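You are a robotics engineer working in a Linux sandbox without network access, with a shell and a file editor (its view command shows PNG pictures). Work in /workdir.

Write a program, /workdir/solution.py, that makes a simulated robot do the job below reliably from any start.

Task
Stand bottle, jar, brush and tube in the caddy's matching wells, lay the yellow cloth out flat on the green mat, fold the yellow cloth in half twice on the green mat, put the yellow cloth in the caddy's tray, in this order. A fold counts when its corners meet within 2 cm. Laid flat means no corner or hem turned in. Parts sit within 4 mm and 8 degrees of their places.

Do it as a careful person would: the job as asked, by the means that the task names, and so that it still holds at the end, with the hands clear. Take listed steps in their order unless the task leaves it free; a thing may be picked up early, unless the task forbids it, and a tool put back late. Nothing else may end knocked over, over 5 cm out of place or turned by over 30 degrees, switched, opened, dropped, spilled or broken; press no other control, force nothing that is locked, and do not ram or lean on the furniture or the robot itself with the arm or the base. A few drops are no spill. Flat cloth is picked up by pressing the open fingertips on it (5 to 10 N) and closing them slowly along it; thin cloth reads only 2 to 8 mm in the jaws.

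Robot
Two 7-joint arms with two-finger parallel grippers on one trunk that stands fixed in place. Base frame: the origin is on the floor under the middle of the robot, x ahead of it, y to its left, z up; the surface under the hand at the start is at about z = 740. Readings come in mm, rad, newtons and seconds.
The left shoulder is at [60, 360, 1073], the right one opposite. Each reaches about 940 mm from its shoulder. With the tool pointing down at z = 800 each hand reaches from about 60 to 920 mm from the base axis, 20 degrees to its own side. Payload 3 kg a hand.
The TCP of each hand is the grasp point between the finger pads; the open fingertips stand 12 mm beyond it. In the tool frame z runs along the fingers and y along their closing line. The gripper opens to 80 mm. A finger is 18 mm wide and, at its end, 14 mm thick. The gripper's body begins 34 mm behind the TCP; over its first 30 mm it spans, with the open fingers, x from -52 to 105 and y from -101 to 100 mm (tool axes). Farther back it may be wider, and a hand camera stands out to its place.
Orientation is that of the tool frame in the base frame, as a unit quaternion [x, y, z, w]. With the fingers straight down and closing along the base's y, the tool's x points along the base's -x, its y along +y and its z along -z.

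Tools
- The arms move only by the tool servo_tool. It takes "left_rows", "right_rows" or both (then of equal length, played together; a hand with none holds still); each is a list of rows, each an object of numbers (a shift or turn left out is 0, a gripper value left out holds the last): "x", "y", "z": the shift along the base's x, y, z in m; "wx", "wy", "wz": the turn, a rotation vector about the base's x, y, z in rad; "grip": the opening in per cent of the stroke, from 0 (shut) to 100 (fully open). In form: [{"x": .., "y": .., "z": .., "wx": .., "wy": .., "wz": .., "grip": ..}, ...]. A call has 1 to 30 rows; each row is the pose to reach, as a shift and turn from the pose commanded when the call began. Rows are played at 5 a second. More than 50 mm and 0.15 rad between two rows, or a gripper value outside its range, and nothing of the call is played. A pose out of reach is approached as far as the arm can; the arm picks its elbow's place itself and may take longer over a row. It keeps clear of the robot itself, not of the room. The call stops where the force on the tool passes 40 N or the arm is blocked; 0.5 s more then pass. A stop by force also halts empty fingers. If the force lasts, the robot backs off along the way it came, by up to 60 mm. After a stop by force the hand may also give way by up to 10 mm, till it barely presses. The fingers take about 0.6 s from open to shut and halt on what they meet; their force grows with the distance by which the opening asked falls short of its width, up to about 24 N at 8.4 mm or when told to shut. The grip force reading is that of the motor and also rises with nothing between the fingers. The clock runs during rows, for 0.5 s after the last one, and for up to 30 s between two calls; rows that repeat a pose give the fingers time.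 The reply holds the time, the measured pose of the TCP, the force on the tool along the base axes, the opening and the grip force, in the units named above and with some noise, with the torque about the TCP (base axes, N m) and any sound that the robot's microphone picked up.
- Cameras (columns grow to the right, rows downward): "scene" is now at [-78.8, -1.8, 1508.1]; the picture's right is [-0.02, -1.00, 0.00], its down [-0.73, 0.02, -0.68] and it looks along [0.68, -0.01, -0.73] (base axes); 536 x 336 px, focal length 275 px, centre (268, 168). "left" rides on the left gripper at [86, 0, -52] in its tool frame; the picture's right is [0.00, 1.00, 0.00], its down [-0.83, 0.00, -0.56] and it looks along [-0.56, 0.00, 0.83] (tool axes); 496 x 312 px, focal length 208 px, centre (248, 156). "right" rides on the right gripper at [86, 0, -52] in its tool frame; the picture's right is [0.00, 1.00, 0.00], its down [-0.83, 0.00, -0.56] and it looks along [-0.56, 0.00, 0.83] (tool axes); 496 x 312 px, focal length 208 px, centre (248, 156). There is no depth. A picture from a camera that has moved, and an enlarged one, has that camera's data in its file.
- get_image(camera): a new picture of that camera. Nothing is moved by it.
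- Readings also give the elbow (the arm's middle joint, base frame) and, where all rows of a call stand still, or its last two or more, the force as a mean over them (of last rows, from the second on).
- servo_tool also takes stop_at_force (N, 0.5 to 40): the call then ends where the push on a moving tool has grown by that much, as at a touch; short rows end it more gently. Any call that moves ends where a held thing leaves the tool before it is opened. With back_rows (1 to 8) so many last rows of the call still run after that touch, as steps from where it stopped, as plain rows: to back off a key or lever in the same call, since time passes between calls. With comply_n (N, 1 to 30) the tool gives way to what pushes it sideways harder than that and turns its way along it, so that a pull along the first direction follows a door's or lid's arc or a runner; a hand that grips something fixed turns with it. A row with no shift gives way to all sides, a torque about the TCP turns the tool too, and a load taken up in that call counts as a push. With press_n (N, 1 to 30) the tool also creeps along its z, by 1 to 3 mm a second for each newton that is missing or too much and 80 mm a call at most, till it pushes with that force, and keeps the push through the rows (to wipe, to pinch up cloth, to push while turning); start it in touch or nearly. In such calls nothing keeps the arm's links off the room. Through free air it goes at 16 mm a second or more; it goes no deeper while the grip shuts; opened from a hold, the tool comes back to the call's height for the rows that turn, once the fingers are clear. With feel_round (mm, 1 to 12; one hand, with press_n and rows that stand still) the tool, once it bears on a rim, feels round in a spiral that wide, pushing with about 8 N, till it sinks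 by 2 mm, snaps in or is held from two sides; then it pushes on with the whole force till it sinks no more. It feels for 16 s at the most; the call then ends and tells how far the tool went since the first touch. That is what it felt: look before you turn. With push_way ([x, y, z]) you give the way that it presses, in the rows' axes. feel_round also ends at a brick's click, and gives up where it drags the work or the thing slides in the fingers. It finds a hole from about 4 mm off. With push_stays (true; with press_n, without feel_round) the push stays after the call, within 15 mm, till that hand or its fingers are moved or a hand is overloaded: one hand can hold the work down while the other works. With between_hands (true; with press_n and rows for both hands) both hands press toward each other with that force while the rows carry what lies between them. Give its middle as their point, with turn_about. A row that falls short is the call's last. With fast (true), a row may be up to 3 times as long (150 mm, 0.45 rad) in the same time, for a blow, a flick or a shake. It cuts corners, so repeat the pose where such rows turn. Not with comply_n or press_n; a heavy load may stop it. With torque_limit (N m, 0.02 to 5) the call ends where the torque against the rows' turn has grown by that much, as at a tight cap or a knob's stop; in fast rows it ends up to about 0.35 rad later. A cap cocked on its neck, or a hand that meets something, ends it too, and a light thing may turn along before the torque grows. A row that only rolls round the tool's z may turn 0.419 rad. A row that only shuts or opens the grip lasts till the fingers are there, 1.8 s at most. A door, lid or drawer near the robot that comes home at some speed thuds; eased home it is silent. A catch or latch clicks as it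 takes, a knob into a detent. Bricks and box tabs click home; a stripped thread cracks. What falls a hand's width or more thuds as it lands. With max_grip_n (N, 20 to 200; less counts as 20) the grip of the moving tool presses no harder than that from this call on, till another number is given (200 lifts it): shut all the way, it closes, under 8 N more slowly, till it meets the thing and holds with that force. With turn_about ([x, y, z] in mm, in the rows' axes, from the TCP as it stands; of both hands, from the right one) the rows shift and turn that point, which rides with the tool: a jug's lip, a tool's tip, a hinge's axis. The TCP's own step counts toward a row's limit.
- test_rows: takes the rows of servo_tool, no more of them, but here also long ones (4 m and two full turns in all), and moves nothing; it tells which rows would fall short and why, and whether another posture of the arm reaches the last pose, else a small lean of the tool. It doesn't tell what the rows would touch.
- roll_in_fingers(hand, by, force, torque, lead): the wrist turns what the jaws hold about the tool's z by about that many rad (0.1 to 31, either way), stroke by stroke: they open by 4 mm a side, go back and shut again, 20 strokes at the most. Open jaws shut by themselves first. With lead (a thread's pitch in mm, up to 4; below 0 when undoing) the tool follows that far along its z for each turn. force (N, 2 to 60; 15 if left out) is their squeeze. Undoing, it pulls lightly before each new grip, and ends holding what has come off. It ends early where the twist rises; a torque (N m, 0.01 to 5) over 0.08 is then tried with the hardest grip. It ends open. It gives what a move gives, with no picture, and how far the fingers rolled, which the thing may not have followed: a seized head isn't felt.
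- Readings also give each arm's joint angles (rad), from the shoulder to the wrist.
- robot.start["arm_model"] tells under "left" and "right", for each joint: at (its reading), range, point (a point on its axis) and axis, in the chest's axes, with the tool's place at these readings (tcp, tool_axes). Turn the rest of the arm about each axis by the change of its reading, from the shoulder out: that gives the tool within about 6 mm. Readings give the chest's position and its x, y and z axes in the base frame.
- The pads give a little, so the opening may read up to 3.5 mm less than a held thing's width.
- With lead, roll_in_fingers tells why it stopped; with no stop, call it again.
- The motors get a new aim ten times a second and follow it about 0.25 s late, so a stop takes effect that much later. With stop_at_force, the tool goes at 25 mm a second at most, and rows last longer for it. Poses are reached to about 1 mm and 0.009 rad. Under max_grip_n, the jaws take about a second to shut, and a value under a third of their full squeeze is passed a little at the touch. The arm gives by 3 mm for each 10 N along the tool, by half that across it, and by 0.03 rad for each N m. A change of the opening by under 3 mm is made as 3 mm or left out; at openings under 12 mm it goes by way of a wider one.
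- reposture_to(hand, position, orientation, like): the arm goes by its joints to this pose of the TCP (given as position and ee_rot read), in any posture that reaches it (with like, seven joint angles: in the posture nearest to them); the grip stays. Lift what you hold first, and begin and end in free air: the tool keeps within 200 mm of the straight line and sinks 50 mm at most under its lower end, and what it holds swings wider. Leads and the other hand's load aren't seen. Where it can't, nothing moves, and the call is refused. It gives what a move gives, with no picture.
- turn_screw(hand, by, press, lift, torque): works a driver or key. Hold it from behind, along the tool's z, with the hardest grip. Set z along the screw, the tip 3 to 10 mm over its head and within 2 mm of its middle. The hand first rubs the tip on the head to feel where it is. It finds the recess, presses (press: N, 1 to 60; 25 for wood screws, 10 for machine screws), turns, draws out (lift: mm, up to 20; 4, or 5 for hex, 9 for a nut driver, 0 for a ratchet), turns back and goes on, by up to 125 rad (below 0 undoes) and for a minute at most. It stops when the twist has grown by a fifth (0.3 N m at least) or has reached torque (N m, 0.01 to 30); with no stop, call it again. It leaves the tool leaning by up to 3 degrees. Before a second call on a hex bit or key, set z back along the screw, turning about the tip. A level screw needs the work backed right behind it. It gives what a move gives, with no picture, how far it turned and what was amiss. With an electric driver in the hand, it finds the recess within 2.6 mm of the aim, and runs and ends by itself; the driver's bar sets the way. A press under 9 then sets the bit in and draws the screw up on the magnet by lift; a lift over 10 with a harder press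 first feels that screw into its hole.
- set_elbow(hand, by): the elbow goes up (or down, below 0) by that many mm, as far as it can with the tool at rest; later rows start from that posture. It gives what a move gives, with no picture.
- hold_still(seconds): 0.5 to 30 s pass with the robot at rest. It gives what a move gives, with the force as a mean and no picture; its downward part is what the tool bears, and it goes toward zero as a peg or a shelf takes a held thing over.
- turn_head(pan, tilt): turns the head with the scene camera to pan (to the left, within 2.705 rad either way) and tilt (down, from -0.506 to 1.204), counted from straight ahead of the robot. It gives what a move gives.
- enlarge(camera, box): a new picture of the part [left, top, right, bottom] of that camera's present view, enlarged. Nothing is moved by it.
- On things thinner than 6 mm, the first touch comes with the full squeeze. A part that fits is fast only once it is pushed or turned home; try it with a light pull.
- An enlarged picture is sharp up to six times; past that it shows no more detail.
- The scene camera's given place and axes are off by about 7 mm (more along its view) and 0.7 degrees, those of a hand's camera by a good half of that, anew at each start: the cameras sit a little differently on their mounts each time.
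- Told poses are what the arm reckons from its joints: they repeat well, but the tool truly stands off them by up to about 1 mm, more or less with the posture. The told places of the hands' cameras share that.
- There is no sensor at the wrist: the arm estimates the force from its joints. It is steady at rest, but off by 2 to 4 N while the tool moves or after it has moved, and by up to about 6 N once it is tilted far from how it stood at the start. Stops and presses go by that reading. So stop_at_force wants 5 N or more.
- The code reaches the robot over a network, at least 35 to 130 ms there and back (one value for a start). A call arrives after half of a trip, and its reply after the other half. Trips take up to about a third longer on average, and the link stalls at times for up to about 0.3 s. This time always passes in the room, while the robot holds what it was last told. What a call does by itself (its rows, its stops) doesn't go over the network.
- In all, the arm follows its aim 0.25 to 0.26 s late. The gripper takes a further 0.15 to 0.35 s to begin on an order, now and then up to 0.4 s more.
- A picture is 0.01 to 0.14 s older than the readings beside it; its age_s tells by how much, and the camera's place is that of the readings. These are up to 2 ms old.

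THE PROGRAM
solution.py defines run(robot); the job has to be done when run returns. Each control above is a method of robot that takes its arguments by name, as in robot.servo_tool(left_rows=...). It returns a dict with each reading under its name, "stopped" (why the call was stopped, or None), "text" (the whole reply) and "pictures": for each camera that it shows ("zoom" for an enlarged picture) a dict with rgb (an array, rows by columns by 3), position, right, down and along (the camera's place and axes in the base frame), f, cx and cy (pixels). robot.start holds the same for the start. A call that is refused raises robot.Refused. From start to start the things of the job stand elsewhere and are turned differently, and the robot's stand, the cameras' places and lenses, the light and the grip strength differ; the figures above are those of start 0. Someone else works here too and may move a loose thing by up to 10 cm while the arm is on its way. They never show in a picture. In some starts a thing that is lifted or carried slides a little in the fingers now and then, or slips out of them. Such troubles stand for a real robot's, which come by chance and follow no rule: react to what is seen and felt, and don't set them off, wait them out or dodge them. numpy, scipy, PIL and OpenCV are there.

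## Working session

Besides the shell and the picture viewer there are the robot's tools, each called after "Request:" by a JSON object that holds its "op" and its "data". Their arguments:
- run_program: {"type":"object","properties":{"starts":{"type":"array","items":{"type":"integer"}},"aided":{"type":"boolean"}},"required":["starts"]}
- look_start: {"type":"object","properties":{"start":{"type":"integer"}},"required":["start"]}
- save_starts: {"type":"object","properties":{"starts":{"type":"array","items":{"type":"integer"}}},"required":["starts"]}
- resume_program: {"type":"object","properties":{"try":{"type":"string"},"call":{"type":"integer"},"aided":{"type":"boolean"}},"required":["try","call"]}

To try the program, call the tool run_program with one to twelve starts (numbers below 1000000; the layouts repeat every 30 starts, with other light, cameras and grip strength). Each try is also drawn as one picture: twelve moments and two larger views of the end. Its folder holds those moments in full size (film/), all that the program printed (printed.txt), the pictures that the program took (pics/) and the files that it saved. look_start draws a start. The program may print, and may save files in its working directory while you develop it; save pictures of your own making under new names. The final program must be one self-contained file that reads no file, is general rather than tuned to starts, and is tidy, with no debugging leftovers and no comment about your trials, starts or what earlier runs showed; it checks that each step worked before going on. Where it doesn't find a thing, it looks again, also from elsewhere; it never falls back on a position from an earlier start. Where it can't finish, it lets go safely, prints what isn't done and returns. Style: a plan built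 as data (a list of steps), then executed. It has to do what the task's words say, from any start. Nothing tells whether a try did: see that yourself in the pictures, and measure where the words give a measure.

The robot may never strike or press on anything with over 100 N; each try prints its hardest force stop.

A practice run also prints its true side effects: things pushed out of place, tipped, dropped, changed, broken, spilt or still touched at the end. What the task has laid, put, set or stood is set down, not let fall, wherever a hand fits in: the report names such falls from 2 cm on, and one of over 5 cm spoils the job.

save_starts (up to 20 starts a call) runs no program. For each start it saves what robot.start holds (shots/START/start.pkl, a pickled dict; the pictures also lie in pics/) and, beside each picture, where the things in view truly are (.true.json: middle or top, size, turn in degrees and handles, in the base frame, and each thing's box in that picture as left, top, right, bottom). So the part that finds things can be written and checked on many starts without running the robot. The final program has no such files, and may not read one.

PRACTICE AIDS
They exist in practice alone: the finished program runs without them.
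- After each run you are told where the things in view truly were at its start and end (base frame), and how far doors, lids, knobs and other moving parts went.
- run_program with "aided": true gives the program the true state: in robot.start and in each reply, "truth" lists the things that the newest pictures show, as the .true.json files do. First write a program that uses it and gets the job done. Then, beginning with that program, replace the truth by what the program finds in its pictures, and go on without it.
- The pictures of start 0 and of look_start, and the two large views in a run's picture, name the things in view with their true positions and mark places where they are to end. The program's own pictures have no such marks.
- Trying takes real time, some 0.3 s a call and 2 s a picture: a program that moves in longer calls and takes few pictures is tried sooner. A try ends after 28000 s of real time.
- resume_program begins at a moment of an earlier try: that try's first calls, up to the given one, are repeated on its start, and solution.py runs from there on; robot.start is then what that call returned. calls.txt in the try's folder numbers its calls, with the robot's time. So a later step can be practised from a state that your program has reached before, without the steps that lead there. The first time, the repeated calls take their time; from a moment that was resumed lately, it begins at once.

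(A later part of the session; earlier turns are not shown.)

```bash
cd /workdir && wc -l src/*.py && cat src/50_hold.py
```

```text
  381 src/10_base.py
  307 src/20_see.py
  396 src/30_items.py
  159 src/40_shape.py
  274 src/50_hold.py
  289 src/60_fold.py
   69 src/90_run.py
 1875 total
# ---------------------------------------------------------------- holding the cloth

AHEAD, LEFTWARD = towards(0.0), towards(np.pi / 2)
SINGLE_PLEAT = 2.8
STROKE_PRESS = 5.0
ASTRIDE = Grasp(np.pi / 4, 21.5, (21.5, 21.5), 40.0, (0.12, 0.12))
CURTAIN = replace(ASTRIDE, slant=0.58)
LONG_CREASE = Grasp(0.0, 16.0, (-3.5, 0.0), 50.0, (0.0, 0.0))
SHORT_CREASE = Grasp(0.0, 13.0, (-1.5, -1.5), 70.0, (0.1, 0.36), (0.12, 0.05))


def edge_between(corners):
    return Frame(corners[LEFT], heading(corners[RIGHT] - corners[LEFT]))


def abreast(frame, span, profile):
    """Ways for both hands, on either side of the frame's origin, through (v, height) pairs."""
    return {hand: [frame.at(SIDEWAYS[hand] * span / 2, v, height) for v, height in profile] for hand in HANDS}


def arc(start, end, height):
    """Stations from one frame to another."""
    turn = wrapped(end.angle - start.angle)
    return [(Frame(start.origin + t * (end.origin - start.origin), start.angle + t * turn), height)
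            for t in np.linspace(0, 1, 7)]


class Holding:
    """Pinches the cloth up from the table, carries it and lets it go."""

    def __init__(self, bench):
        self.bench, self.arms, self.cameras = bench, bench.arms, bench.cameras
        self.held = {}

    def look(self, hand, near, half, cell=1.0):
        view = self.cameras.look(hand)
        true_cloth(self.bench.mat, sys._getframe(1).f_code.co_name.strip("<>"))  #D
        return Silhouette(view, near, half, cell)

    def fitted(self, hand, pinch, beside=None):
        """The pinch, turned and leant as little as it takes to reach it and to keep clear of all; or None."""
        changes = [(askew, lean) for askew in (0.0, 0.25, -0.25, 0.5, -0.5)
                   for lean in (pinch.lean, 0.0, 0.12, -0.12, 0.24, -0.24, 0.33, -0.36, -0.5)]
        for askew, lean in sorted(changes, key=lambda change: 1.5 * abs(change[0]) + abs(change[1] - pinch.lean)):
            for yaw in yaw_choices(hand, pinch.point, pinch.yaw + askew):
                choice = replace(pinch, yaw=yaw, lean=lean)
                if self._is_feasible(hand, choice, beside):
                    return choice
        return None

    def _is_feasible(self, hand, pinch, beside):
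        body, fingers = hand_points(pinch.pose(14), pinch.opening)
        return (within_reach(hand, pinch.pose(14), 4) and self.bench.room(np.vstack([body, fingers])) > 8
                and self.bench.mat.local(pinch.point)[1] > -self.bench.mat_half[1]
                and (beside is None or min(gap_between({hand: pinch.pose(h), OTHER[hand]: beside}) for h in (14, 62)) > 12))

    def pinch(self, pinches):
        """Presses the open fingertips on the cloth and closes them along it. Gives the hands that caught nothing."""
        press = min(p.press for p in pinches.values())
        self._press(pinches, press)
        return self._shut(pinches, press)

    def scoop(self, pinches, press=6.0):
        """The same, but the inner finger stays where it is, and the outer one comes to it."""
        self._press(pinches, press)
        self._slide_outer_fingers(pinches, lambda p: np.linspace(p.opening, 12, 8), press)
        self.cameras.look("scene"); true_cloth(self.bench.mat, "scooped")  #D
        return self._shut(pinches, press)

    def _slide_outer_fingers(self, pinches, widths, press):
        rows = {hand: [dict(zip("xyz", map(float, (width - self.arms.width(hand)) / 2000 * p.outward)),
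                            grip=float(100 * width / STROKE)) for width in widths(p)] for hand, p in pinches.items()}
        self.arms.play(rows, press_n=press)

    def _press(self, pinches, press):
        openings = {hand: p.opening for hand, p in pinches.items()}
        self.arms.move({hand: p.pose(42) for hand, p in pinches.items()}, step=20, opening=openings)
        self.arms.move({hand: p.pose(22) for hand, p in pinches.items()}, step=5, stop_at_force=15, may_stop=True)
        self.arms.jaws({hand: [opening] * 6 for hand, opening in openings.items()}, press_n=press)

    def _shut(self, pinches, press):
        zs = [self.arms.height(hand) for hand in pinches]  #D
        self.arms.jaws({hand: [0, 0] for hand in pinches}, press_n=press, max_grip_n=20)
        self.arms.shift(pinches, 10 * UP, step=5, may_stop=True)
        self.arms.jaws({hand: [0, 0] for hand in pinches}, max_grip_n=200)
        self.cameras.look("scene"); true_cloth(self.bench.mat, "pinched")  #D
        for z, (hand, p) in zip(zs, pinches.items()): log(" pinch", hand, self.arms.readings["time"], self.bench.mat.local(p.point), p.opening, "lean", p.lean, "z", z, "w", self.arms.width(hand), self.arms.squeeze(hand), "OK" if self.arms.holds(hand) else "MISS")  #D
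        self.held.update({hand: p for hand, p in pinches.items() if self.arms.holds(hand)})
        return [hand for hand in pinches if hand not in self.held]

    def stroke(self, start, end, cloth):
        """One hand holds the cloth down while the shut fingertips of the other stroke it from start to end."""
        hand, pin, first, last = self._stroke_poses(start, end, cloth)
        poses = {hand: first, OTHER[hand]: pin}
        log(" stroke", hand, self.bench.mat.local(start), self.bench.mat.local(end), "pin", self.bench.mat.local(pin), first[3:], pin[3:])  #D
        self.bench.travel({h: shifted(p, 45 * UP) for h, p in poses.items()}, dict.fromkeys(HANDS, 0))
        self.arms.move({h: shifted(p, 20 * UP) for h, p in poses.items()}, step=20)
        self.arms.move(poses, step=5, stop_at_force=15, may_stop=True)
        self.arms.jaws({OTHER[hand]: [0] * 5}, press_n=15, push_stays=True)
        way = np.linspace(first, last, int(apart(first, last) / 8) + 2)
        self.arms.follow({hand: [first] * 4 + list(way)}, press_n=STROKE_PRESS, may_stop=True)
        log("  stroked", *[(self.bench.mat.local(self.arms.position(h)).round().tolist(), round(self.arms.height(h), 1), self.arms.force(h).tolist()) for h in poses])  #D
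        self.arms.shift(HANDS, 45 * UP, step=15)
        self.cameras.look("scene"); true_cloth(self.bench.mat, "stroked")  #D

    def _stroke_poses(self, start, end, cloth):
        """The stroking hand, the pose of the other, and the first and last pose of the stroke."""
        course, choices = heading(end - start), []
        for hand, turn, distance, askew in product(HANDS, (0, 0.3, -0.3, 0.6, -0.6), (140, 165, 190), (0, 0.5, -0.5, 1, -1, 1.5, -1.5)):
            pin = level(start - distance * towards(course + turn), TABLE + 20)
            if cloth.covers(circle(pin, 15)).all() and SIDEWAYS[hand] * (start - pin) @ self.bench.mat.u > -40:
                choices.append((3 * abs(turn) + distance / 60 + abs(askew), hand, pin, course + turn, askew))
        for _, hand, point, line, askew in sorted(choices, key=lambda choice: choice[0]):
            for pin_yaw, yaw in product(yaw_choices(OTHER[hand], point, line), yaw_choices(hand, end, line + np.pi + askew)):
                with suppress(Setback):
                    pin = reaching(OTHER[hand], pose(point, pin_yaw))
                    way = [reaching(hand, pose(place, yaw)) for place in np.linspace(start, end, 4) * [1, 1, 0] + pin[2] * UP]
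                    hands = np.vstack([part for p in (pin, *way) for part in hand_points(shifted(p, -6 * UP), 0)])
                    if (max(np.hypot(*p[3:5]) for p in (pin, *way)) < 0.5 and self.bench.room(hands) > 8
                            and gap_between({hand: way[0], OTHER[hand]: pin}) > 14):
                        return hand, pin, way[0], way[-1]
        raise Setback("a part of the cloth lies out of reach")

    def take_tip(self, hand, near, direction):
        """Pinches astride the tip that points that way, further in after each miss."""
        pinch = Pinch(near, direction, STROKE, heading(-direction))
        for attempt in range(3):
            for height, half in ((150, 200), (70, 90))[min(attempt, 1):]:
                self.bench.travel({hand: reaching(hand, pinch.pose(height))})
                cloth = self.look(hand, pinch.point, half)
                pinch = cloth.corner_pinch(cloth.tip(direction), 40 + 6 * attempt, 10 + 3 * attempt)
                log(" tip", self.bench.mat.local(pinch.point), round(np.degrees(heading(pinch.outward))), round(apart(pinch.point, self.arms.position(OTHER[hand]))))  #D
                pinch = self.fitted(hand, pinch, beside=self.arms.pose(OTHER[hand]))
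                if pinch is None:
                    raise Setback("a tip of the cloth lies out of reach")
            if not self.pinch({hand: pinch}):
                return
        raise Setback("a tip of the cloth could not be pinched up")

    def fitted_together(self, pinches):
        pinches = dict(pinches)
        for hand in pinches:
            beside = pinches[OTHER[hand]].pose(14) if OTHER[hand] in pinches else self.arms.pose(OTHER[hand])
            pinches[hand] = self.fitted(hand, pinches[hand], beside)
            if pinches[hand] is None:
                raise Setback("the cloth lies out of reach")
        return pinches

    def take(self, pinches, height, aim, pinch=None):
        """Hovers over the pinches, aims each of them anew from its picture and pinches; again after a miss."""
        for attempt in range(4):
            hovering = {hand: reaching(hand, p.pose(height)) for hand, p in self.fitted_together(pinches).items()}
            self.bench.travel(hovering, dict.fromkeys(pinches, 60))
            aimed = {hand: aim(hand, p, attempt) for hand, p in pinches.items()}
            if any(apart(aimed[hand].point, pinches[hand].point) > 35 for hand in aimed):
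                raise Setback("the cloth is no longer where it lay")
            pinches = {hand: aimed[hand] for hand in (pinch or self.pinch)(self.fitted_together(aimed))}
            if not pinches:
                return
        raise Setback("the cloth could not be pinched up")

    def take_edge(self, corners):
        """Pinches astride both corners of an edge."""
        edge = edge_between(corners)

        def aim(hand, pinch, attempt):
            corner = self.look(hand, pinch.point + 30 * pinch.outward, 70, 0.5).corner(-edge.v, SIDEWAYS[hand] * edge.u)
            return ASTRIDE.pinch(hand, edge, corner, 3 * attempt)

        self.take({hand: ASTRIDE.pinch(hand, edge, corner) for hand, corner in corners.items()}, 62, aim)

    def holding_pose(self, hand, point):
        return reaching(hand, self.held[hand].pose(point[2] - TABLE, point))

    def carry(self, ways, step=40.0):
        """Leads the holding hands through points."""
        self.arms.move({hand: [self.holding_pose(hand, point) for point in way] for hand, way in ways.items()},
                       step=step, gently=True)
        self.check_hold()

    def check_hold(self):
        if not all(self.arms.holds(hand) for hand in self.held):
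            raise Setback("the cloth slipped out of the fingers")

    def lead(self, stations, span, step=35.0, grasp=CURTAIN):
        """Leads the edge that both hands hold through stations: each a frame at the edge's middle and a height."""
        paths = {hand: [] for hand in HANDS}
        for edge, height in stations:
            for hand, (point,) in abreast(edge, span, [(0, height)]).items():
                held, aim = self.held[hand], grasp.pinch(hand, edge, point)
                held.yaw, held.lean, held.outward = held.yaw + wrapped(aim.yaw - held.yaw), aim.lean, aim.outward
                paths[hand].append(self.holding_pose(hand, point))
        self.arms.move(paths, step=step, gently=True)
        self.check_hold()

    def held_edge(self):
        """The frame at the middle between the hands."""
        ends = {hand: self.arms.position(hand) for hand in HANDS}
        return Frame((ends[LEFT] + ends[RIGHT]) / 2, edge_between(ends).angle)

    def swing_round(self, frame):
        """Lifts the edge that both hands hold and swings it round till it lies along the frame's u."""
        edge = self.held_edge()
        self.lead(arc(Frame(edge.at(0, 50), edge.angle), frame, 300), np.clip(self.arms.span(), 185, 220))

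    def stretch(self, most):
        """Draws the right hand away from the left till the cloth is taut, and gives their distance."""
        away = unit(level(self.arms.position(RIGHT) - self.arms.position(LEFT), 0))
        farthest = reaching(RIGHT, shifted(self.arms.pose(RIGHT), (most - self.arms.span()) * away))
        self.arms.move({RIGHT: farthest}, step=5, stop_at_force=6, may_stop=True)
        log(" stretch", self.arms.readings["time"], self.arms.span())  #D
        self.check_hold()
        return self.arms.span()

    def flick(self, ways):
        """Goes through the points row by row, quickly and without turning the hands, so that the cloth swings."""
        samples = {}
        for hand, way in ways.items():
            farthest = max(way, key=lambda point: apart(point, SHOULDER[hand]))
            samples[hand] = [np.r_[point, self.holding_pose(hand, farthest)[3:]] for point in way]
        self.arms.move({hand: poses[0] for hand, poses in samples.items()}, step=25, gently=True)
        self.arms.rest(2.0)
        self.cameras.look("scene"); true_cloth(self.bench.mat, "preflick"); swing_test(self, samples)  #D
        self.arms.follow(samples, fast=True)
        self.check_hold()

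    def unpinch(self, press=6.0):
        """Sets the fingertips down and spreads the pleats out flat again, outwards, as the jaws open."""
        self.arms.jaws({hand: [0] * 6 for hand in self.held}, press_n=press)
        self.cameras.look("scene"); true_cloth(self.bench.mat, "landed")  #D
        self._slide_outer_fingers(self.held, lambda p: np.linspace(13, p.opening + 4, 8), press)
        self.arms.shift(self.held, 45 * UP, step=15)
        self.held = {}

    def wipe_off(self, direction, widest=40):
        """Opens the jaws and goes on, so that the rear finger lays the pleat over."""
        for way, rise, opening in ((6, 0, 16), (12, 2, widest), (4 + widest / 2, 8, widest)):
            ends = {hand: self.arms.position(hand) + way * direction + rise * UP for hand in self.held}
            self.arms.move({hand: self.holding_pose(hand, end) for hand, end in ends.items()},
                           step=8, opening=dict.fromkeys(ends, opening))
        self.arms.shift(self.held, 45 * UP, step=15)
        self.held = {}

    def release(self, *hands):
        self.arms.jaws(dict.fromkeys(hands, 60))
        self.held = {hand: pinch for hand, pinch in self.held.items() if hand not in hands}

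    def let_go(self):
        """Puts down on the mat what the hands still hold, and takes them aside."""
        self.held = {hand: pinch for hand, pinch in self.held.items() if self.arms.holds(hand)}
        if self.held and not all(self._is_low_over_mat(hand) for hand in self.held):
            self._bring_over_mat(RIGHT if RIGHT in self.held else LEFT)
        if self.held:
            with suppress(Setback):
                self.arms.shift(self.held, (min(map(self.arms.height, self.held)) - 30) * -UP, step=5, stop_at_force=10)
            self.release(*self.held)
        self.bench.park(*HANDS)

    def _is_low_over_mat(self, hand):
        return self.arms.height(hand) < 70 and self.bench.is_over_mat(self.arms.position(hand))

    def _bring_over_mat(self, hand):
        mat = self.bench.mat
        if OTHER[hand] in self.held:
            self.release(OTHER[hand])
        with suppress(Setback):
            self.bench.park(OTHER[hand])
        for attempt in range(3):
            with suppress(Setback):
                self.held[hand].lean = 0.0
                self.carry({hand: [level(self.arms.position(hand), TABLE + 380 - 60 * attempt), mat.at(-170, 20, 300)]})
                self.carry({hand: [mat.at(-170, -40, 60)]})
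            if self._is_low_over_mat(hand) or not self.arms.holds(hand):
                return
```

```bash
cd /workdir && cat src/60_fold.py
```

```text
# ---------------------------------------------------------------- spreading, folding and putting away the cloth

# Ways of the hands across the mat, as (v, height).
FLICK = [(-70, 300), (5, 300), (80, 300), (60, 290), (20, 170), (-30, 125), (-70, 90), (-105, 55)]
UP_OVER_THE_EDGE = [(-225, 100), (-150, 55), (-45, 22)]
OVER_THE_EDGE = [(-235, 290), (-235, 110)]
ACROSS_THE_MAT = [(-215, 75), (-150, 55), (0, 70), (85, 65), (75, 28)]
MOST_FLICKS = 6
BACK_DEPTH, BACK_GAP = 28.0, 10.0
INTO_THE_TRAY = [(175, 36), (145, 52), (70, 52), (10, 34), (-42, 26)]


class Folding(Holding):
    """All edges are laid towards the mat's near side, with the left hand at the caddy's end."""

    def __init__(self, bench):
        super().__init__(bench)
        self.cloth = None
        self.flicks = 0

    def lane(self, u):
        return Frame(self.bench.mat.at(u, 0), self.bench.mat.angle)

    def survey(self):
        """Looks for the cloth from above the mat, and from further along it where it does not show whole."""
        mat, sights = self.bench.mat, []
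        self.bench.park(LEFT) if self.arms.span() > 320 else self.bench.park(*HANDS)
        for u, v in ((-130, -150), (-330, -150), (70, -120), (-130, -20), (-330, 0)):
            self.bench.travel({RIGHT: reaching(RIGHT, pose(mat.at(u, v, 330), mat.angle + np.pi / 2))})
            self.arms.unwind(RIGHT)
            with suppress(Setback):
                rough = Silhouette(self.cameras.look(RIGHT), mat.origin, 700)
                margins = rough.outline + 30 * unit(rough.outline - rough.middle)
                sights.append(Silhouette(self.cameras.look(RIGHT, margins), rough.middle, 300))
                if sights[-1].is_border.all():
                    break
        if not sights:
            raise Setback("the cloth is not in sight")
        self.cloth = max(sights, key=lambda cloth: (cloth.is_border.all(), cloth.area))
        true_cloth(mat, "survey"); shape(self)  #D
        return self.cloth

    def edge(self, outward):
        """The tips at both ends of the edge that faces that way, each for its hand."""
        outline = self.cloth.outline
        return {hand: outline[np.argmax(outline @ (outward + SIDEWAYS[hand] * across(outward)))] for hand in HANDS}

    def is_whole(self, tips):
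        """Whether the tips are the clean corners of a straight edge of full length."""
        edge = edge_between(tips)
        try:
            corners = np.array([self.cloth.corner(-edge.v, SIDEWAYS[hand] * edge.u) for hand in HANDS])
        except Setback:
            return False
        line = np.linspace(*corners, 15)[2:-2]
        is_straight = self.cloth.covers(line + 24 * edge.v).all() and not self.cloth.covers(line - 26 * edge.v).any()
        if self.cloth.area > 0.85 * SIDE ** 2:
            with suppress(Setback):
                square = self.cloth.quadrilateral()
                nearest = np.argmin(np.linalg.norm(square - corners[:, None], axis=2), axis=1)
                log(" square gaps", self.cloth.gaps(square[nearest]))  #D
                if self.cloth.gaps(square[nearest]).max() > 14:
                    return False
        log(" whole", apart(*corners), self.cloth.gaps(corners), is_straight)  #D
        return is_straight and -48 < apart(*corners) - SIDE < 25 and self.cloth.gaps(corners).max() < 11

    def take_hem(self):
        """Pinches up the hem at some way from a corner, if it can where the cloth lies single."""
        choices = self.cloth.hem_pinches() + self.cloth.inner_pinches()
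        pinches = list(islice(filter(None, (self.fitted(RIGHT, pinch) for pinch in choices)), 5))
        for number, pinch in enumerate(pinches):
            for deeper in (0, 18):
                pinch = replace(pinch, point=pinch.point - deeper * pinch.outward)
                self.bench.travel({RIGHT: reaching(RIGHT, pinch.pose(80))}, {RIGHT: pinch.opening})
                if not self.pinch({RIGHT: pinch}):
                    if self.arms.width(RIGHT) < SINGLE_PLEAT or number >= min(3, len(pinches) - 1):
                        return
                    self.release(RIGHT)
                    break
        raise Setback("the cloth could not be pinched up")

    def trail_lowest_corner(self):
        """Lets the cloth hang from the right hand and draws its lowest corner out on the mat."""
        start, top = self.arms.position(RIGHT), self.bench.mat.at(-270, 70, 420)
        self.held[RIGHT].lean = 0.0
        self.carry({RIGHT: [level(start, TABLE + 300), level(start, TABLE + 420)]})
        self.held[RIGHT].yaw = np.pi / 2
        self.carry({RIGHT: [top]})
        self.arms.rest(1.0)
        self.cameras.look("scene"); true_cloth(self.bench.mat, "hang")  #D
        self.carry({RIGHT: [top - way * LEFTWARD - drop * UP for way, drop in ((0, 60), (50, 110), (170, 205), (335, 290))]})
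        return top - 100 * LEFTWARD

    def trail_next_corner(self):
        """Draws the cloth away from the robot between both hands, so that a corner next to the left one trails."""
        lane = Frame(self.bench.mat.at(-276, -136) + 170 * LEFTWARD, heading(-LEFTWARD))
        self.held[LEFT].yaw, self.held[LEFT].lean = -np.pi / 2, 0.0
        self.carry({hand: [self.arms.position(hand) + rise * UP, lane.at(u, 40, 300)]
                    for hand, rise, u in ((LEFT, 150, 0), (RIGHT, 60, 250))})
        span = self.stretch(420) - 10
        self.cameras.look("scene"); true_cloth(self.bench.mat, "curtain")  #D
        self.carry({hand: [lane.at(u, v, height) for v, height in ((0, 260), (30, 200), (160, 140))]
                    for hand, u in ((LEFT, 0), (RIGHT, span))})
        self.held[LEFT].lean = 0.45
        self.carry({LEFT: [lane.at(0, 262, 48)], RIGHT: [lane.at(span, 262, 25)]})
        self.release(RIGHT)
        return lane.at(170, 90)

    def find_an_edge(self):
        """Ends with two neighbouring corners of the crumpled cloth in the hands."""
        self.take_hem()
        self.take_tip(LEFT, self.trail_lowest_corner(), LEFTWARD)
        self.take_tip(RIGHT, self.trail_next_corner(), -AHEAD)

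    def hang(self, frame):
        """Lets the cloth hang taut between the hands, and gives their distance."""
        self.swing_round(frame)
        return self.stretch(280) - 6

    def trail_side(self):
        """Draws the held edge towards the caddy, so that the side at the right hand trails along the near side."""
        mat = self.bench.mat

        def station(u, turn, span):
            return Frame(mat.at(u, -138) - span / 2 * towards(mat.angle - turn), mat.angle - turn)

        span = self.hang(station(80, 0.7, 230))
        self.arms.rest(1.0)
        self.cameras.look("scene"); true_cloth(self.bench.mat, "preside")  #D
        self.lead([(station(u, turn, span), height)
                   for u, turn, height in ((55, 0.75, 240), (-60, 1.1, 130), (-165, 1.5, 45), (-208, 1.62, 20))], span, 25)
        self.unpinch()
        self.flicks = 0

    def throw_flat(self, tips):
        """Takes an edge, swings the opposite one out and lets the cloth settle."""
        lane = self.lane(-125)
        self.flicks += 1
        self.take_edge(tips)
        span = self.hang(Frame(lane.at(0, -50), lane.angle))
        self.flick(abreast(lane, span, FLICK))
        self.carry(abreast(lane, span, [(-122, 20)]), step=20)
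        self.unpinch()

    def turn_over(self, tips):
        """Takes an edge and draws the cloth up over the table's edge, with its other face on top."""
        lane = self.lane(-130)
        self.take_edge(tips)
        span = self.hang(Frame(lane.at(0, -120), lane.angle))
        self.carry(abreast(lane, span, OVER_THE_EDGE))
        self.carry(abreast(lane, span, ACROSS_THE_MAT), step=25)
        self.cameras.look("scene"); true_cloth(self.bench.mat, "drawn")  #D
        self.release(*HANDS)
        self.arms.shift(HANDS, 60 * UP - 20 * lane.v, step=20)

    def smooth(self, index):
        """Strokes a corner outwards, as far as it should reach."""
        corners = np.roll(self.corners(self.cloth), -index, 0)
        sides = corners[0] - corners[[1, 3]]
        outward = unit(unit(sides).sum(0))
        end = corners[0] + np.clip(SIDE - np.linalg.norm(sides, axis=1), 0, 40) @ unit(sides)
        start = corners[0] - np.clip(2 * self.cloth.gaps(corners)[0] + 45, 80, 140) * outward
        while not self.bench.is_over_mat(end):
            end = end - 3 * outward
        self.stroke(start, end, self.cloth)

    def lay_out(self):
        """Does what brings the cloth nearer to lying flat, from how it lies."""
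        near, side = self.edge(-self.bench.mat.v), self.edge(-self.bench.mat.u)
        is_open = self.cloth.area > 0.4 * SIDE ** 2 and self.flicks < MOST_FLICKS
        if is_open and self.flicks > 0 and self.is_whole(side):
            log("ACT side")  #D
            return self.throw_flat(side)
        if is_open and self.is_whole(near):
            log("ACT near")  #D
            return self.throw_flat(near)
        self.flicks += 1
        if self.flicks < MOST_FLICKS + 2 and self.cloth.area > 0.8 * SIDE ** 2:
            log("ACT turn")  #D
            self.take_edge(near)
        else:
            log("ACT spread")  #D
            self.find_an_edge()
        return self.trail_side()

    def corners(self, cloth):
        """The corners, from the near one at the caddy's end on, counterclockwise."""
        corners = cloth.quadrilateral()
        return np.roll(corners, -np.argmin(corners @ (self.bench.mat.u + self.bench.mat.v)), 0)

    def crease(self, grasp, quarter_turns):
        """The frame of a line that halves the cloth, and the pinches on its ends."""
        corners = np.roll(self.corners(self.cloth), quarter_turns, 0)
        ends = {LEFT: (corners[0] + corners[3]) / 2, RIGHT: (corners[1] + corners[2]) / 2}
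        return edge_between(ends), {hand: grasp.pinch(hand, edge_between(ends), ends[hand]) for hand in HANDS}

    def fold(self, grasp, quarter_turns):
        """Lifts the crease, so that the halves hang back to back, and draws them up over the table's edge together."""
        lane = self.lane(-161)
        crease, pinches = self.crease(grasp, quarter_turns)

        def aim(hand, pinch, attempt):
            cloth = self.look(hand, pinch.point, 200)
            corners = [cloth.corner(sign * crease.v, SIDEWAYS[hand] * crease.u) for sign in (-1, 1)]
            return replace(grasp.pinch(hand, crease, np.mean(corners, 0)), opening=grasp.opening + 3 * attempt)

        self.flicks = MOST_FLICKS + 2
        self.take(pinches, 160, aim)
        span = self.arms.span()
        self.carry({hand: [level(self.arms.position(hand), TABLE + 175)] for hand in HANDS}, step=20)
        self.cameras.look("scene"); true_cloth(self.bench.mat, "lifted")  #D
        self.lead(arc(self.held_edge(), Frame(lane.at(0, UP_OVER_THE_EDGE[0][0]), lane.angle), 175), span, 15, grasp.carried)
        self.cameras.look("scene"); true_cloth(self.bench.mat, "preedge")  #D
        self.carry(abreast(lane, span, UP_OVER_THE_EDGE), step=20)
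        self.cameras.look("scene"); true_cloth(self.bench.mat, "drawn")  #D
        self.wipe_off(lane.v)

    def take_back(self):
        """Holds the packet down with one finger, and sweeps its back up against it with the other."""
        def astride_back(cloth, attempt=0):
            _, _, right, left = self.corners(cloth)
            back = Frame((left + right) / 2, heading(right - left))
            depth = BACK_DEPTH + 3 * attempt
            return Pinch(back.at(0, (BACK_GAP - depth) / 2), back.v, depth + BACK_GAP, back.angle)

        def aim(hand, pinch, attempt):
            self.arms.shift([hand], -45 * towards(pinch.yaw))
            return astride_back(self.look(hand, pinch.point, 200), attempt)

        self.take({RIGHT: astride_back(self.cloth)}, 170, aim, self.scoop)

    def put_away(self):
        """Takes the packet by its back, turns it on the mat and draws it over the rim into the tray."""
        self.bench.survey_caddy()
        self.bench.park(LEFT)
        self.take_back()
        tray, held, start = self.bench.caddy, self.held[RIGHT], self.arms.position(RIGHT)
        turn = arc(Frame(start - 50 * held.outward, held.yaw), Frame(tray.at(240, -8), tray.angle + np.pi / 2), 28)
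        self.arms.move({RIGHT: [reaching(RIGHT, pose(frame.at(0, 50, height), frame.angle)) for frame, height in turn]},
                       step=15, gently=True)
        self.cameras.look("scene"); true_cloth(self.bench.mat, "turned")  #D
        held.yaw, held.lean, held.outward = turn[-1][0].angle, 0.0, -tray.u
        self.carry({RIGHT: [tray.at(u, -8, height) for u, height in INTO_THE_TRAY]}, step=15)
        self.cameras.look("scene"); true_cloth(self.bench.mat, "drawn")  #D
        self.wipe_off(-tray.u, 20)

    def expect(self, length, width, slack):
        """Looks whether the cloth lies on the mat as a rectangle of that size, and gives its corners."""
        corners = self.survey().quadrilateral()
        sides = np.sort(np.linalg.norm(corners - np.roll(corners, 1, 0), axis=1))
        if np.abs(sides - [width, width, length, length]).max() > slack:
            raise Setback(f"the sides of the cloth measure {', '.join(f'{side:.0f}' for side in sides)} mm")
        if self.cloth.strays(corners) > slack - 2:
            raise Setback("a hem of the cloth is out of line")
        if not self.bench.is_over_mat(corners, 12):
            raise Setback("the cloth does not lie wholly on the mat")
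        return corners

    def check_flat(self):
        corners = self.expect(SIDE, SIDE, 20)
        tips = np.array([self.cloth.tip(corner - self.cloth.middle) for corner in corners])
        gaps = self.cloth.gaps(corners)
        log(" sharp", self.cloth.sharpness(tips) * 100)  #D
        if ((gaps > 16) | ((gaps > 9) & (self.cloth.sharpness(tips) < 0.66))).any():
            raise Setback("a corner of the cloth is turned in")
        if self.cloth.area < 0.965 * SIDE ** 2:
            raise Setback("the cloth lies in pleats")
        self.fitted_together(self.crease(LONG_CREASE, 0)[1])

    def check_half(self):
        self.expect(SIDE, SIDE / 2, 24)
        self.fitted_together(self.crease(SHORT_CREASE, 1)[1])

    def check_quarter(self):
        self.expect(SIDE / 2, SIDE / 2, 28)
        close_ups(self, RIGHT, 1)  #D

    def check_put_away(self):
        tray = self.bench.caddy
        self.bench.park(*HANDS)
        self.bench.travel({LEFT: pose(tray.at(0, -20, 240), tray.angle + np.pi / 2)})
        rough = Silhouette(self.cameras.look(LEFT), tray.origin, 300, height=FLOOR + 4)
        margins = rough.outline + 30 * unit(rough.outline - rough.middle)
        self.cloth = Silhouette(self.cameras.look(LEFT, margins), rough.middle, 300, height=FLOOR + 4)
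        true_cloth(tray, "intray"); shape(self)  #D
        if np.abs(tray.local(self.cloth.outline)).max() > TRAY_HALF:
            raise Setback("the cloth does not lie within the tray")
```

```bash
cd /workdir && cat src/40_shape.py src/90_run.py dev/x_iron.py dev/mock_script.py dev/build.sh
```

```text
# ---------------------------------------------------------------- the cloth's outline

SIDE = 292.0
HEM_INSET = 4.0
SIDEWAYS = {LEFT: -1.0, RIGHT: 1.0}


def across(direction):
    return np.cross(UP, direction)


@dataclass
class Pinch:
    """Where the jaws close on the cloth, the way out of it from there, and how the hand stands for that."""
    point: np.ndarray
    outward: np.ndarray
    opening: float
    yaw: float
    lean: float = 0.0
    press: float = 10.0

    def pose(self, height, point=None):
        return pose(level(self.point if point is None else point, TABLE + height), self.yaw, self.lean, self.yaw)


@dataclass(frozen=True)
class Grasp:
    """How both hands take the corners of an edge. The slant turns their pleats from along the edge out of it."""
    slant: float
    inset: float        # from the sides
    depths: tuple       # from the edge, of the left and the right hand
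    opening: float
    leans: tuple        # of the left and the right hand, apart
    more_lean: tuple = (0.0, 0.0)
    press: float = 10.0

    @property
    def carried(self):
        """The grasp as it is while the hands turn about each other."""
        return replace(self, leans=np.add(self.leans, self.more_lean))

    def pinch(self, hand, edge, corner, deeper=0.0):
        """The edge is a frame with u from the left corner to the right one. The hand's camera stands outside."""
        sideways, index = SIDEWAYS[hand] * edge.u, HANDS.index(hand)
        outward = np.sin(self.slant) * sideways - np.cos(self.slant) * edge.v
        yaw = heading(np.sin(self.slant) * edge.v - np.cos(self.slant) * sideways)
        point = corner - (self.inset + deeper * np.tan(self.slant)) * sideways + (self.depths[index] + deeper) * edge.v
        return Pinch(point, outward, self.opening + deeper, yaw, self.leans[index], self.press)


class Silhouette:
    """The yellow cloth as one picture shows it, redrawn on the table."""

    def __init__(self, view, near, half=520, cell=1.0, height=2.0):
        self.grid, self.height = Grid(Frame(near, 0.0), half, cell), height
        points = self.grid.points(height)
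        red, blue = view.tones[..., 1], view.tones[..., 2]
        yellow = view.sample(np.where(red < 0.55, red - blue, 0) * (1 - view.hidden), points) > 0.6
        self.mask = ndimage.binary_fill_holes(largest_patch(ndimage.binary_opening(yellow, np.ones((3, 3)))))
        self.area = self.mask.sum() * cell ** 2
        if self.area < 400:
            raise Setback("the cloth is not in sight")
        contours, _ = cv2.findContours(self.mask.astype(np.uint8), cv2.RETR_EXTERNAL, cv2.CHAIN_APPROX_NONE)
        cells = max(contours, key=len)[:, 0]
        self.outline = self.grid.place(cells, height)
        self.is_border = ndimage.binary_erosion(view.shows(points), iterations=4)[cells[:, 1], cells[:, 0]]
        self.inside = points[self.mask]
        self.middle = self.inside.mean(0)

    def covers(self, points):
        cells = (self.grid.frame.local(points) - self.grid.steps[0]) / self.grid.cell
        return ndimage.map_coordinates(self.mask, [cells[..., 1], cells[..., 0]], order=0)

    def tip(self, direction):
        """The point of the outline that lies farthest that way."""
        index = np.argmax(self.outline @ direction)
        if not self.is_border[index]:
            raise Setback("the end of the cloth is out of sight")
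        return self.outline[index]

    def corner(self, outward, sideways):
        """Where the two edges that face these ways meet, from their last centimetres."""
        tip = self.tip(outward + sideways)
        along, aside = (self.outline - tip) @ outward, (self.outline - tip) @ sideways
        front = along[(aside < -6) & (aside > -36) & (along > -25) & self.is_border]
        side = aside[(along < -6) & (along > -36) & (aside > -25) & self.is_border]
        if min(len(front), len(side)) < 5:
            raise Setback("a corner of the cloth is out of shape")
        return tip + np.percentile(front, 60) * outward + np.percentile(side, 60) * sideways

    def sharpness(self, points):
        """How much of the ground around each point is bare: a half on an edge, three quarters on a corner."""
        disc = np.vstack([circle(np.zeros(3), radius) for radius in (8, 16, 24, 32)])
        return 1 - self.covers(points[:, None] + disc).mean(1)

    def hem_pinches(self, opening=42.0, offset=66.0):
        """Pinches on the outline at some way from its tips; first those by sharp tips near the right arm."""
        sharpness = ndimage.gaussian_filter1d(self.sharpness(self.outline), 2, mode="wrap")
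        peaks = sharpness == ndimage.maximum_filter1d(sharpness, int(60 / self.grid.cell), mode="wrap")
        ranked = []
        for index in np.flatnonzero(peaks):
            for way in (1, -1):
                onward = np.roll(self.outline, -index, 0)[::way]
                stretch = onward[:1 + np.argmax(np.linalg.norm(onward - self.outline[index], axis=1) > offset)]
                ring = circle(stretch[-1], 22)
                if len(stretch) > 20 and 0.2 < self.covers(ring).mean() < 0.8:
                    outward = unit(stretch[-1] - ring[self.covers(ring)].mean(0))
                    bend = np.abs((stretch - stretch[0]) @ across(unit(stretch[-1] - stretch[0]))).max()
                    pinch = Pinch(stretch[-1] - HEM_INSET * outward, outward, opening, heading(outward) % np.pi - np.pi / 2)
                    ranked.append((sharpness[index] - bend / 150 - apart(pinch.point, SHOULDER[RIGHT]) / 1500, pinch))
        return [pinch for _, pinch in sorted(ranked, key=lambda entry: -entry[0])]

    def inner_pinches(self, opening=42.0):
        """Pinches well within the outline, in all directions; first those near the right arm."""
        depth = ndimage.distance_transform_edt(self.mask)[self.mask] * self.grid.cell
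        points = self.inside[depth > min(25, depth.max() - 5)]
        points = points[np.argsort(np.linalg.norm(points - SHOULDER[RIGHT], axis=1))[::len(points) // 6 + 1]]
        return [Pinch(point, across(towards(yaw)), opening, yaw)
                for point in points for yaw in bearing(RIGHT, point) + np.array([0.0, 0.8, -0.8, 1.6])]

    def corner_pinch(self, tip, opening, overlap):
        """A pinch astride the tip, as near to it as each finger finds so much cloth to stand on."""
        outward = unit(tip - self.inside[np.linalg.norm(self.inside - tip, axis=1) < 55].mean(0))
        sideways = np.arange(-45.0, 46.0)
        for depth in np.arange(20, opening / 2 + overlap + 16):
            chord = sideways[self.covers(tip - depth * outward + sideways[:, None] * across(outward))]
            if len(chord) >= opening + 2 * overlap:
                break
        middle = np.clip(chord.mean(), -8, 8) if len(chord) else 0.0
        return Pinch(tip - depth * outward + middle * across(outward), outward, opening, heading(-outward))

    def quadrilateral(self):
        """The corners, counterclockwise, in which four straight lines along the outline meet."""
        outline = self.outline[:, :2]
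        corners = cv2.boxPoints(cv2.minAreaRect(outline.astype(np.float32))).astype(float)
        corners = corners[np.argsort([heading(corner - self.middle[:2]) for corner in corners])]
        for reach in (30, 10):
            lines = []
            for a, b in zip(corners, np.roll(corners, -1, 0)):
                along, off = turned(outline - a, -heading(b - a)).T
                near = outline[(np.abs(along / apart(a, b) - 0.5) < 0.36) & (np.abs(off) < reach)]
                if len(near) < 20:
                    raise Setback("the cloth has no four straight edges")
                dx, dy, x, y = cv2.fitLine(near.astype(np.float32), cv2.DIST_HUBER, 0, 0.01, 0.01).ravel()
                lines.append(np.cross([x, y, 1], [x + dx, y + dy, 1]))
            meetings = np.cross(np.roll(lines, 1, 0), lines)
            corners = meetings[:, :2] / meetings[:, 2:]
        return np.c_[corners, np.full(4, TABLE + self.height)]

    def strays(self, corners):
        """How far the outline strays from the quadrilateral."""
        polygon = corners[:, :2].astype(np.float32)
        return max(abs(cv2.pointPolygonTest(polygon, (float(x), float(y)), True)) for x, y, _ in self.outline[::3])

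    def gaps(self, corners):
        """How far the outline stays from each corner."""
        return np.linalg.norm(self.outline - corners[:, None], axis=2).min(1)


# ---------------------------------------------------------------- the plan

TIME_LIMIT = 3000.0


@dataclass
class Step:
    """Both act and check raise a Setback where something is amiss."""
    name: str
    act: Callable
    check: Callable
    tries: int
    builds_on_last: bool = False


def make_plan(bench, stowing, folding):
    return [
        Step("find the mat, the caddy and the items", bench.look_round, bench.survey_caddy, 4),
        *[Step(f"stand the {item.name} in its well", partial(stowing.stand, item), partial(stowing.check, item),
               tries=12, builds_on_last=item is not ITEMS[0]) for item in ITEMS],
        Step("find the cloth", bench.survey_mat, folding.survey, 3),
        Step("lay the cloth out flat on the mat", folding.lay_out, folding.check_flat, 40),
        Step("fold the cloth in half", partial(folding.fold, LONG_CREASE, 0), folding.check_half, 10, builds_on_last=True),
        Step("fold the cloth in half again", partial(folding.fold, SHORT_CREASE, 1), folding.check_quarter, 8, builds_on_last=True),
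        Step("put the cloth in the tray", folding.put_away, folding.check_put_away, 6, builds_on_last=True),
        Step("leave all items in their wells", stowing.restore, partial(stowing.check, ITEMS[-1]), 6),
    ]


def succeeds(robot, name, *actions):
    try:
        for action in actions:
            action()
    except (Setback, robot.Refused) as trouble:
        setback(name, trouble)  #D
        return False
    return True


def execute(robot, plan, arms, recover):
    """Works through the plan. After a setback it goes back to the last step whose result is still there."""
    index = 0
    while index < len(plan) and plan[index].tries > 0 and arms.readings["time"] < TIME_LIMIT:
        step = plan[index]
        step.tries -= 1
        if succeeds(robot, step.name, step.act):
            if succeeds(robot, step.name, step.check):
                done(step.name, arms)  #D
                index += 1
                continue
        else:
            succeeds(robot, "let go", recover)
            if not step.builds_on_last and succeeds(robot, step.name, step.check):
                index += 1
                continue
        while plan[index].builds_on_last and not succeeds(robot, plan[index - 1].name, plan[index - 1].check):
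            index -= 1
    return plan[index:]


def run(robot):
    robot = prepare(robot)  #D
    bench = Bench(robot)
    stowing, folding = Stowing(bench), Folding(bench)
    plan = make_plan(bench, stowing, folding)
    plan = trimmed(plan, bench, folding)  #D
    left_over = execute(robot, plan, bench.arms, folding.let_go)
    succeeds(robot, "let go", folding.let_go)
    print("Not done: " + "; ".join(step.name for step in left_over) if left_over else "All is done.")
def VARIANT(s): return {'STROKE_PRESS':[4.,7.][[0,1,2,3,4,5,7,8,9,13,17,24].index(s)%2]}
def run(robot):
    robot=prepare(robot); bench=Bench(robot); DBG['bench']=bench; f=Folding(bench); A=bench.arms
    bench.look_round(); bench.survey_caddy(); bench.survey_mat(); m=bench.mat; f.survey()
    def do(name,fn):
        log('ACT',name)
        if not succeeds(robot,name,fn): succeeds(robot,'let go',f.let_go)
    def iron(tag):
        if f.cloth.area<0.6*SIDE**2: return
        for i in (3,0,1):
            log('ACT',tag+str(i))
            if not succeeds(robot,'smooth',partial(f.smooth,i)) and A.height(LEFT)<40: succeeds(robot,'let go',f.let_go)
        succeeds(robot,'survey',f.survey)
    for k in range(3):
        do('lay',f.lay_out); succeeds(robot,'survey',f.survey)
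        if f.flicks>0 and f.cloth.area>0.7*SIDE**2: break
    else: return
    iron('iron')
    do('over',lambda:f.turn_over(f.edge(-m.v))); succeeds(robot,'survey',f.survey)
    iron('iron')
    do('side',lambda:f.throw_flat(f.edge(-m.u))); succeeds(robot,'survey',f.survey)
    iron('iron')
DBG['bench']=b
r.reposture_to=lambda **k: dict(r.S)
b.survey_caddy=lambda:None
def placed(L): rect(-155-L/2,-155+L/2,-172,-26)
b.park(*HANDS); rect(-80,80,-80,50); f.survey(); f.take_hem(); n=f.trail_lowest_corner(); tri(n-20*LEFTWARD,LEFTWARD); f.take_tip(LEFT,n,LEFTWARD); r.taut=330
n=f.trail_next_corner(); tri(n+20*AHEAD+20*LEFTWARD,-AHEAD); f.take_tip(RIGHT,n,-AHEAD); r.taut=240; f.trail_side(); T('spread')
rect(-265,27,-160,120); f.survey(); f.lay_out(); T('near'); rect(-271,21,-148,144); f.check_flat(); f.lay_out(); T('side'); f.flicks=3; f.survey(); r.taut=274; f.lay_out(); T('turn')
f.survey(); f.fold(LONG_CREASE,0); T('fold1'); placed(292); f.check_half()
f.fold(SHORT_CREASE,1); T('fold2'); placed(146); f.check_quarter(); f.put_away(); T('tray'); rect(-508,-362,-127,19); f.check_put_away(); f.survey()
f.take_hem(); f.trail_lowest_corner(); f.let_go()
rect(-290,0,-148,142); f.survey(); f.take_edge(f.edge(-m.v)); f.swing_round(f.lane(-145)); f.let_go(); T('letgo2')
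#!/bin/bash
# dev/build.sh [extra.py]: dev build (with logging);  dev/build.sh final : clean build
cd /workdir
if [ "$1" = final ]; then cat src/*.py | grep -v '#D$' > solution.py
else cat src/*.py dev/dbg.py dev/ids.py "$@" > solution.py; fi
python -m py_compile solution.py
```

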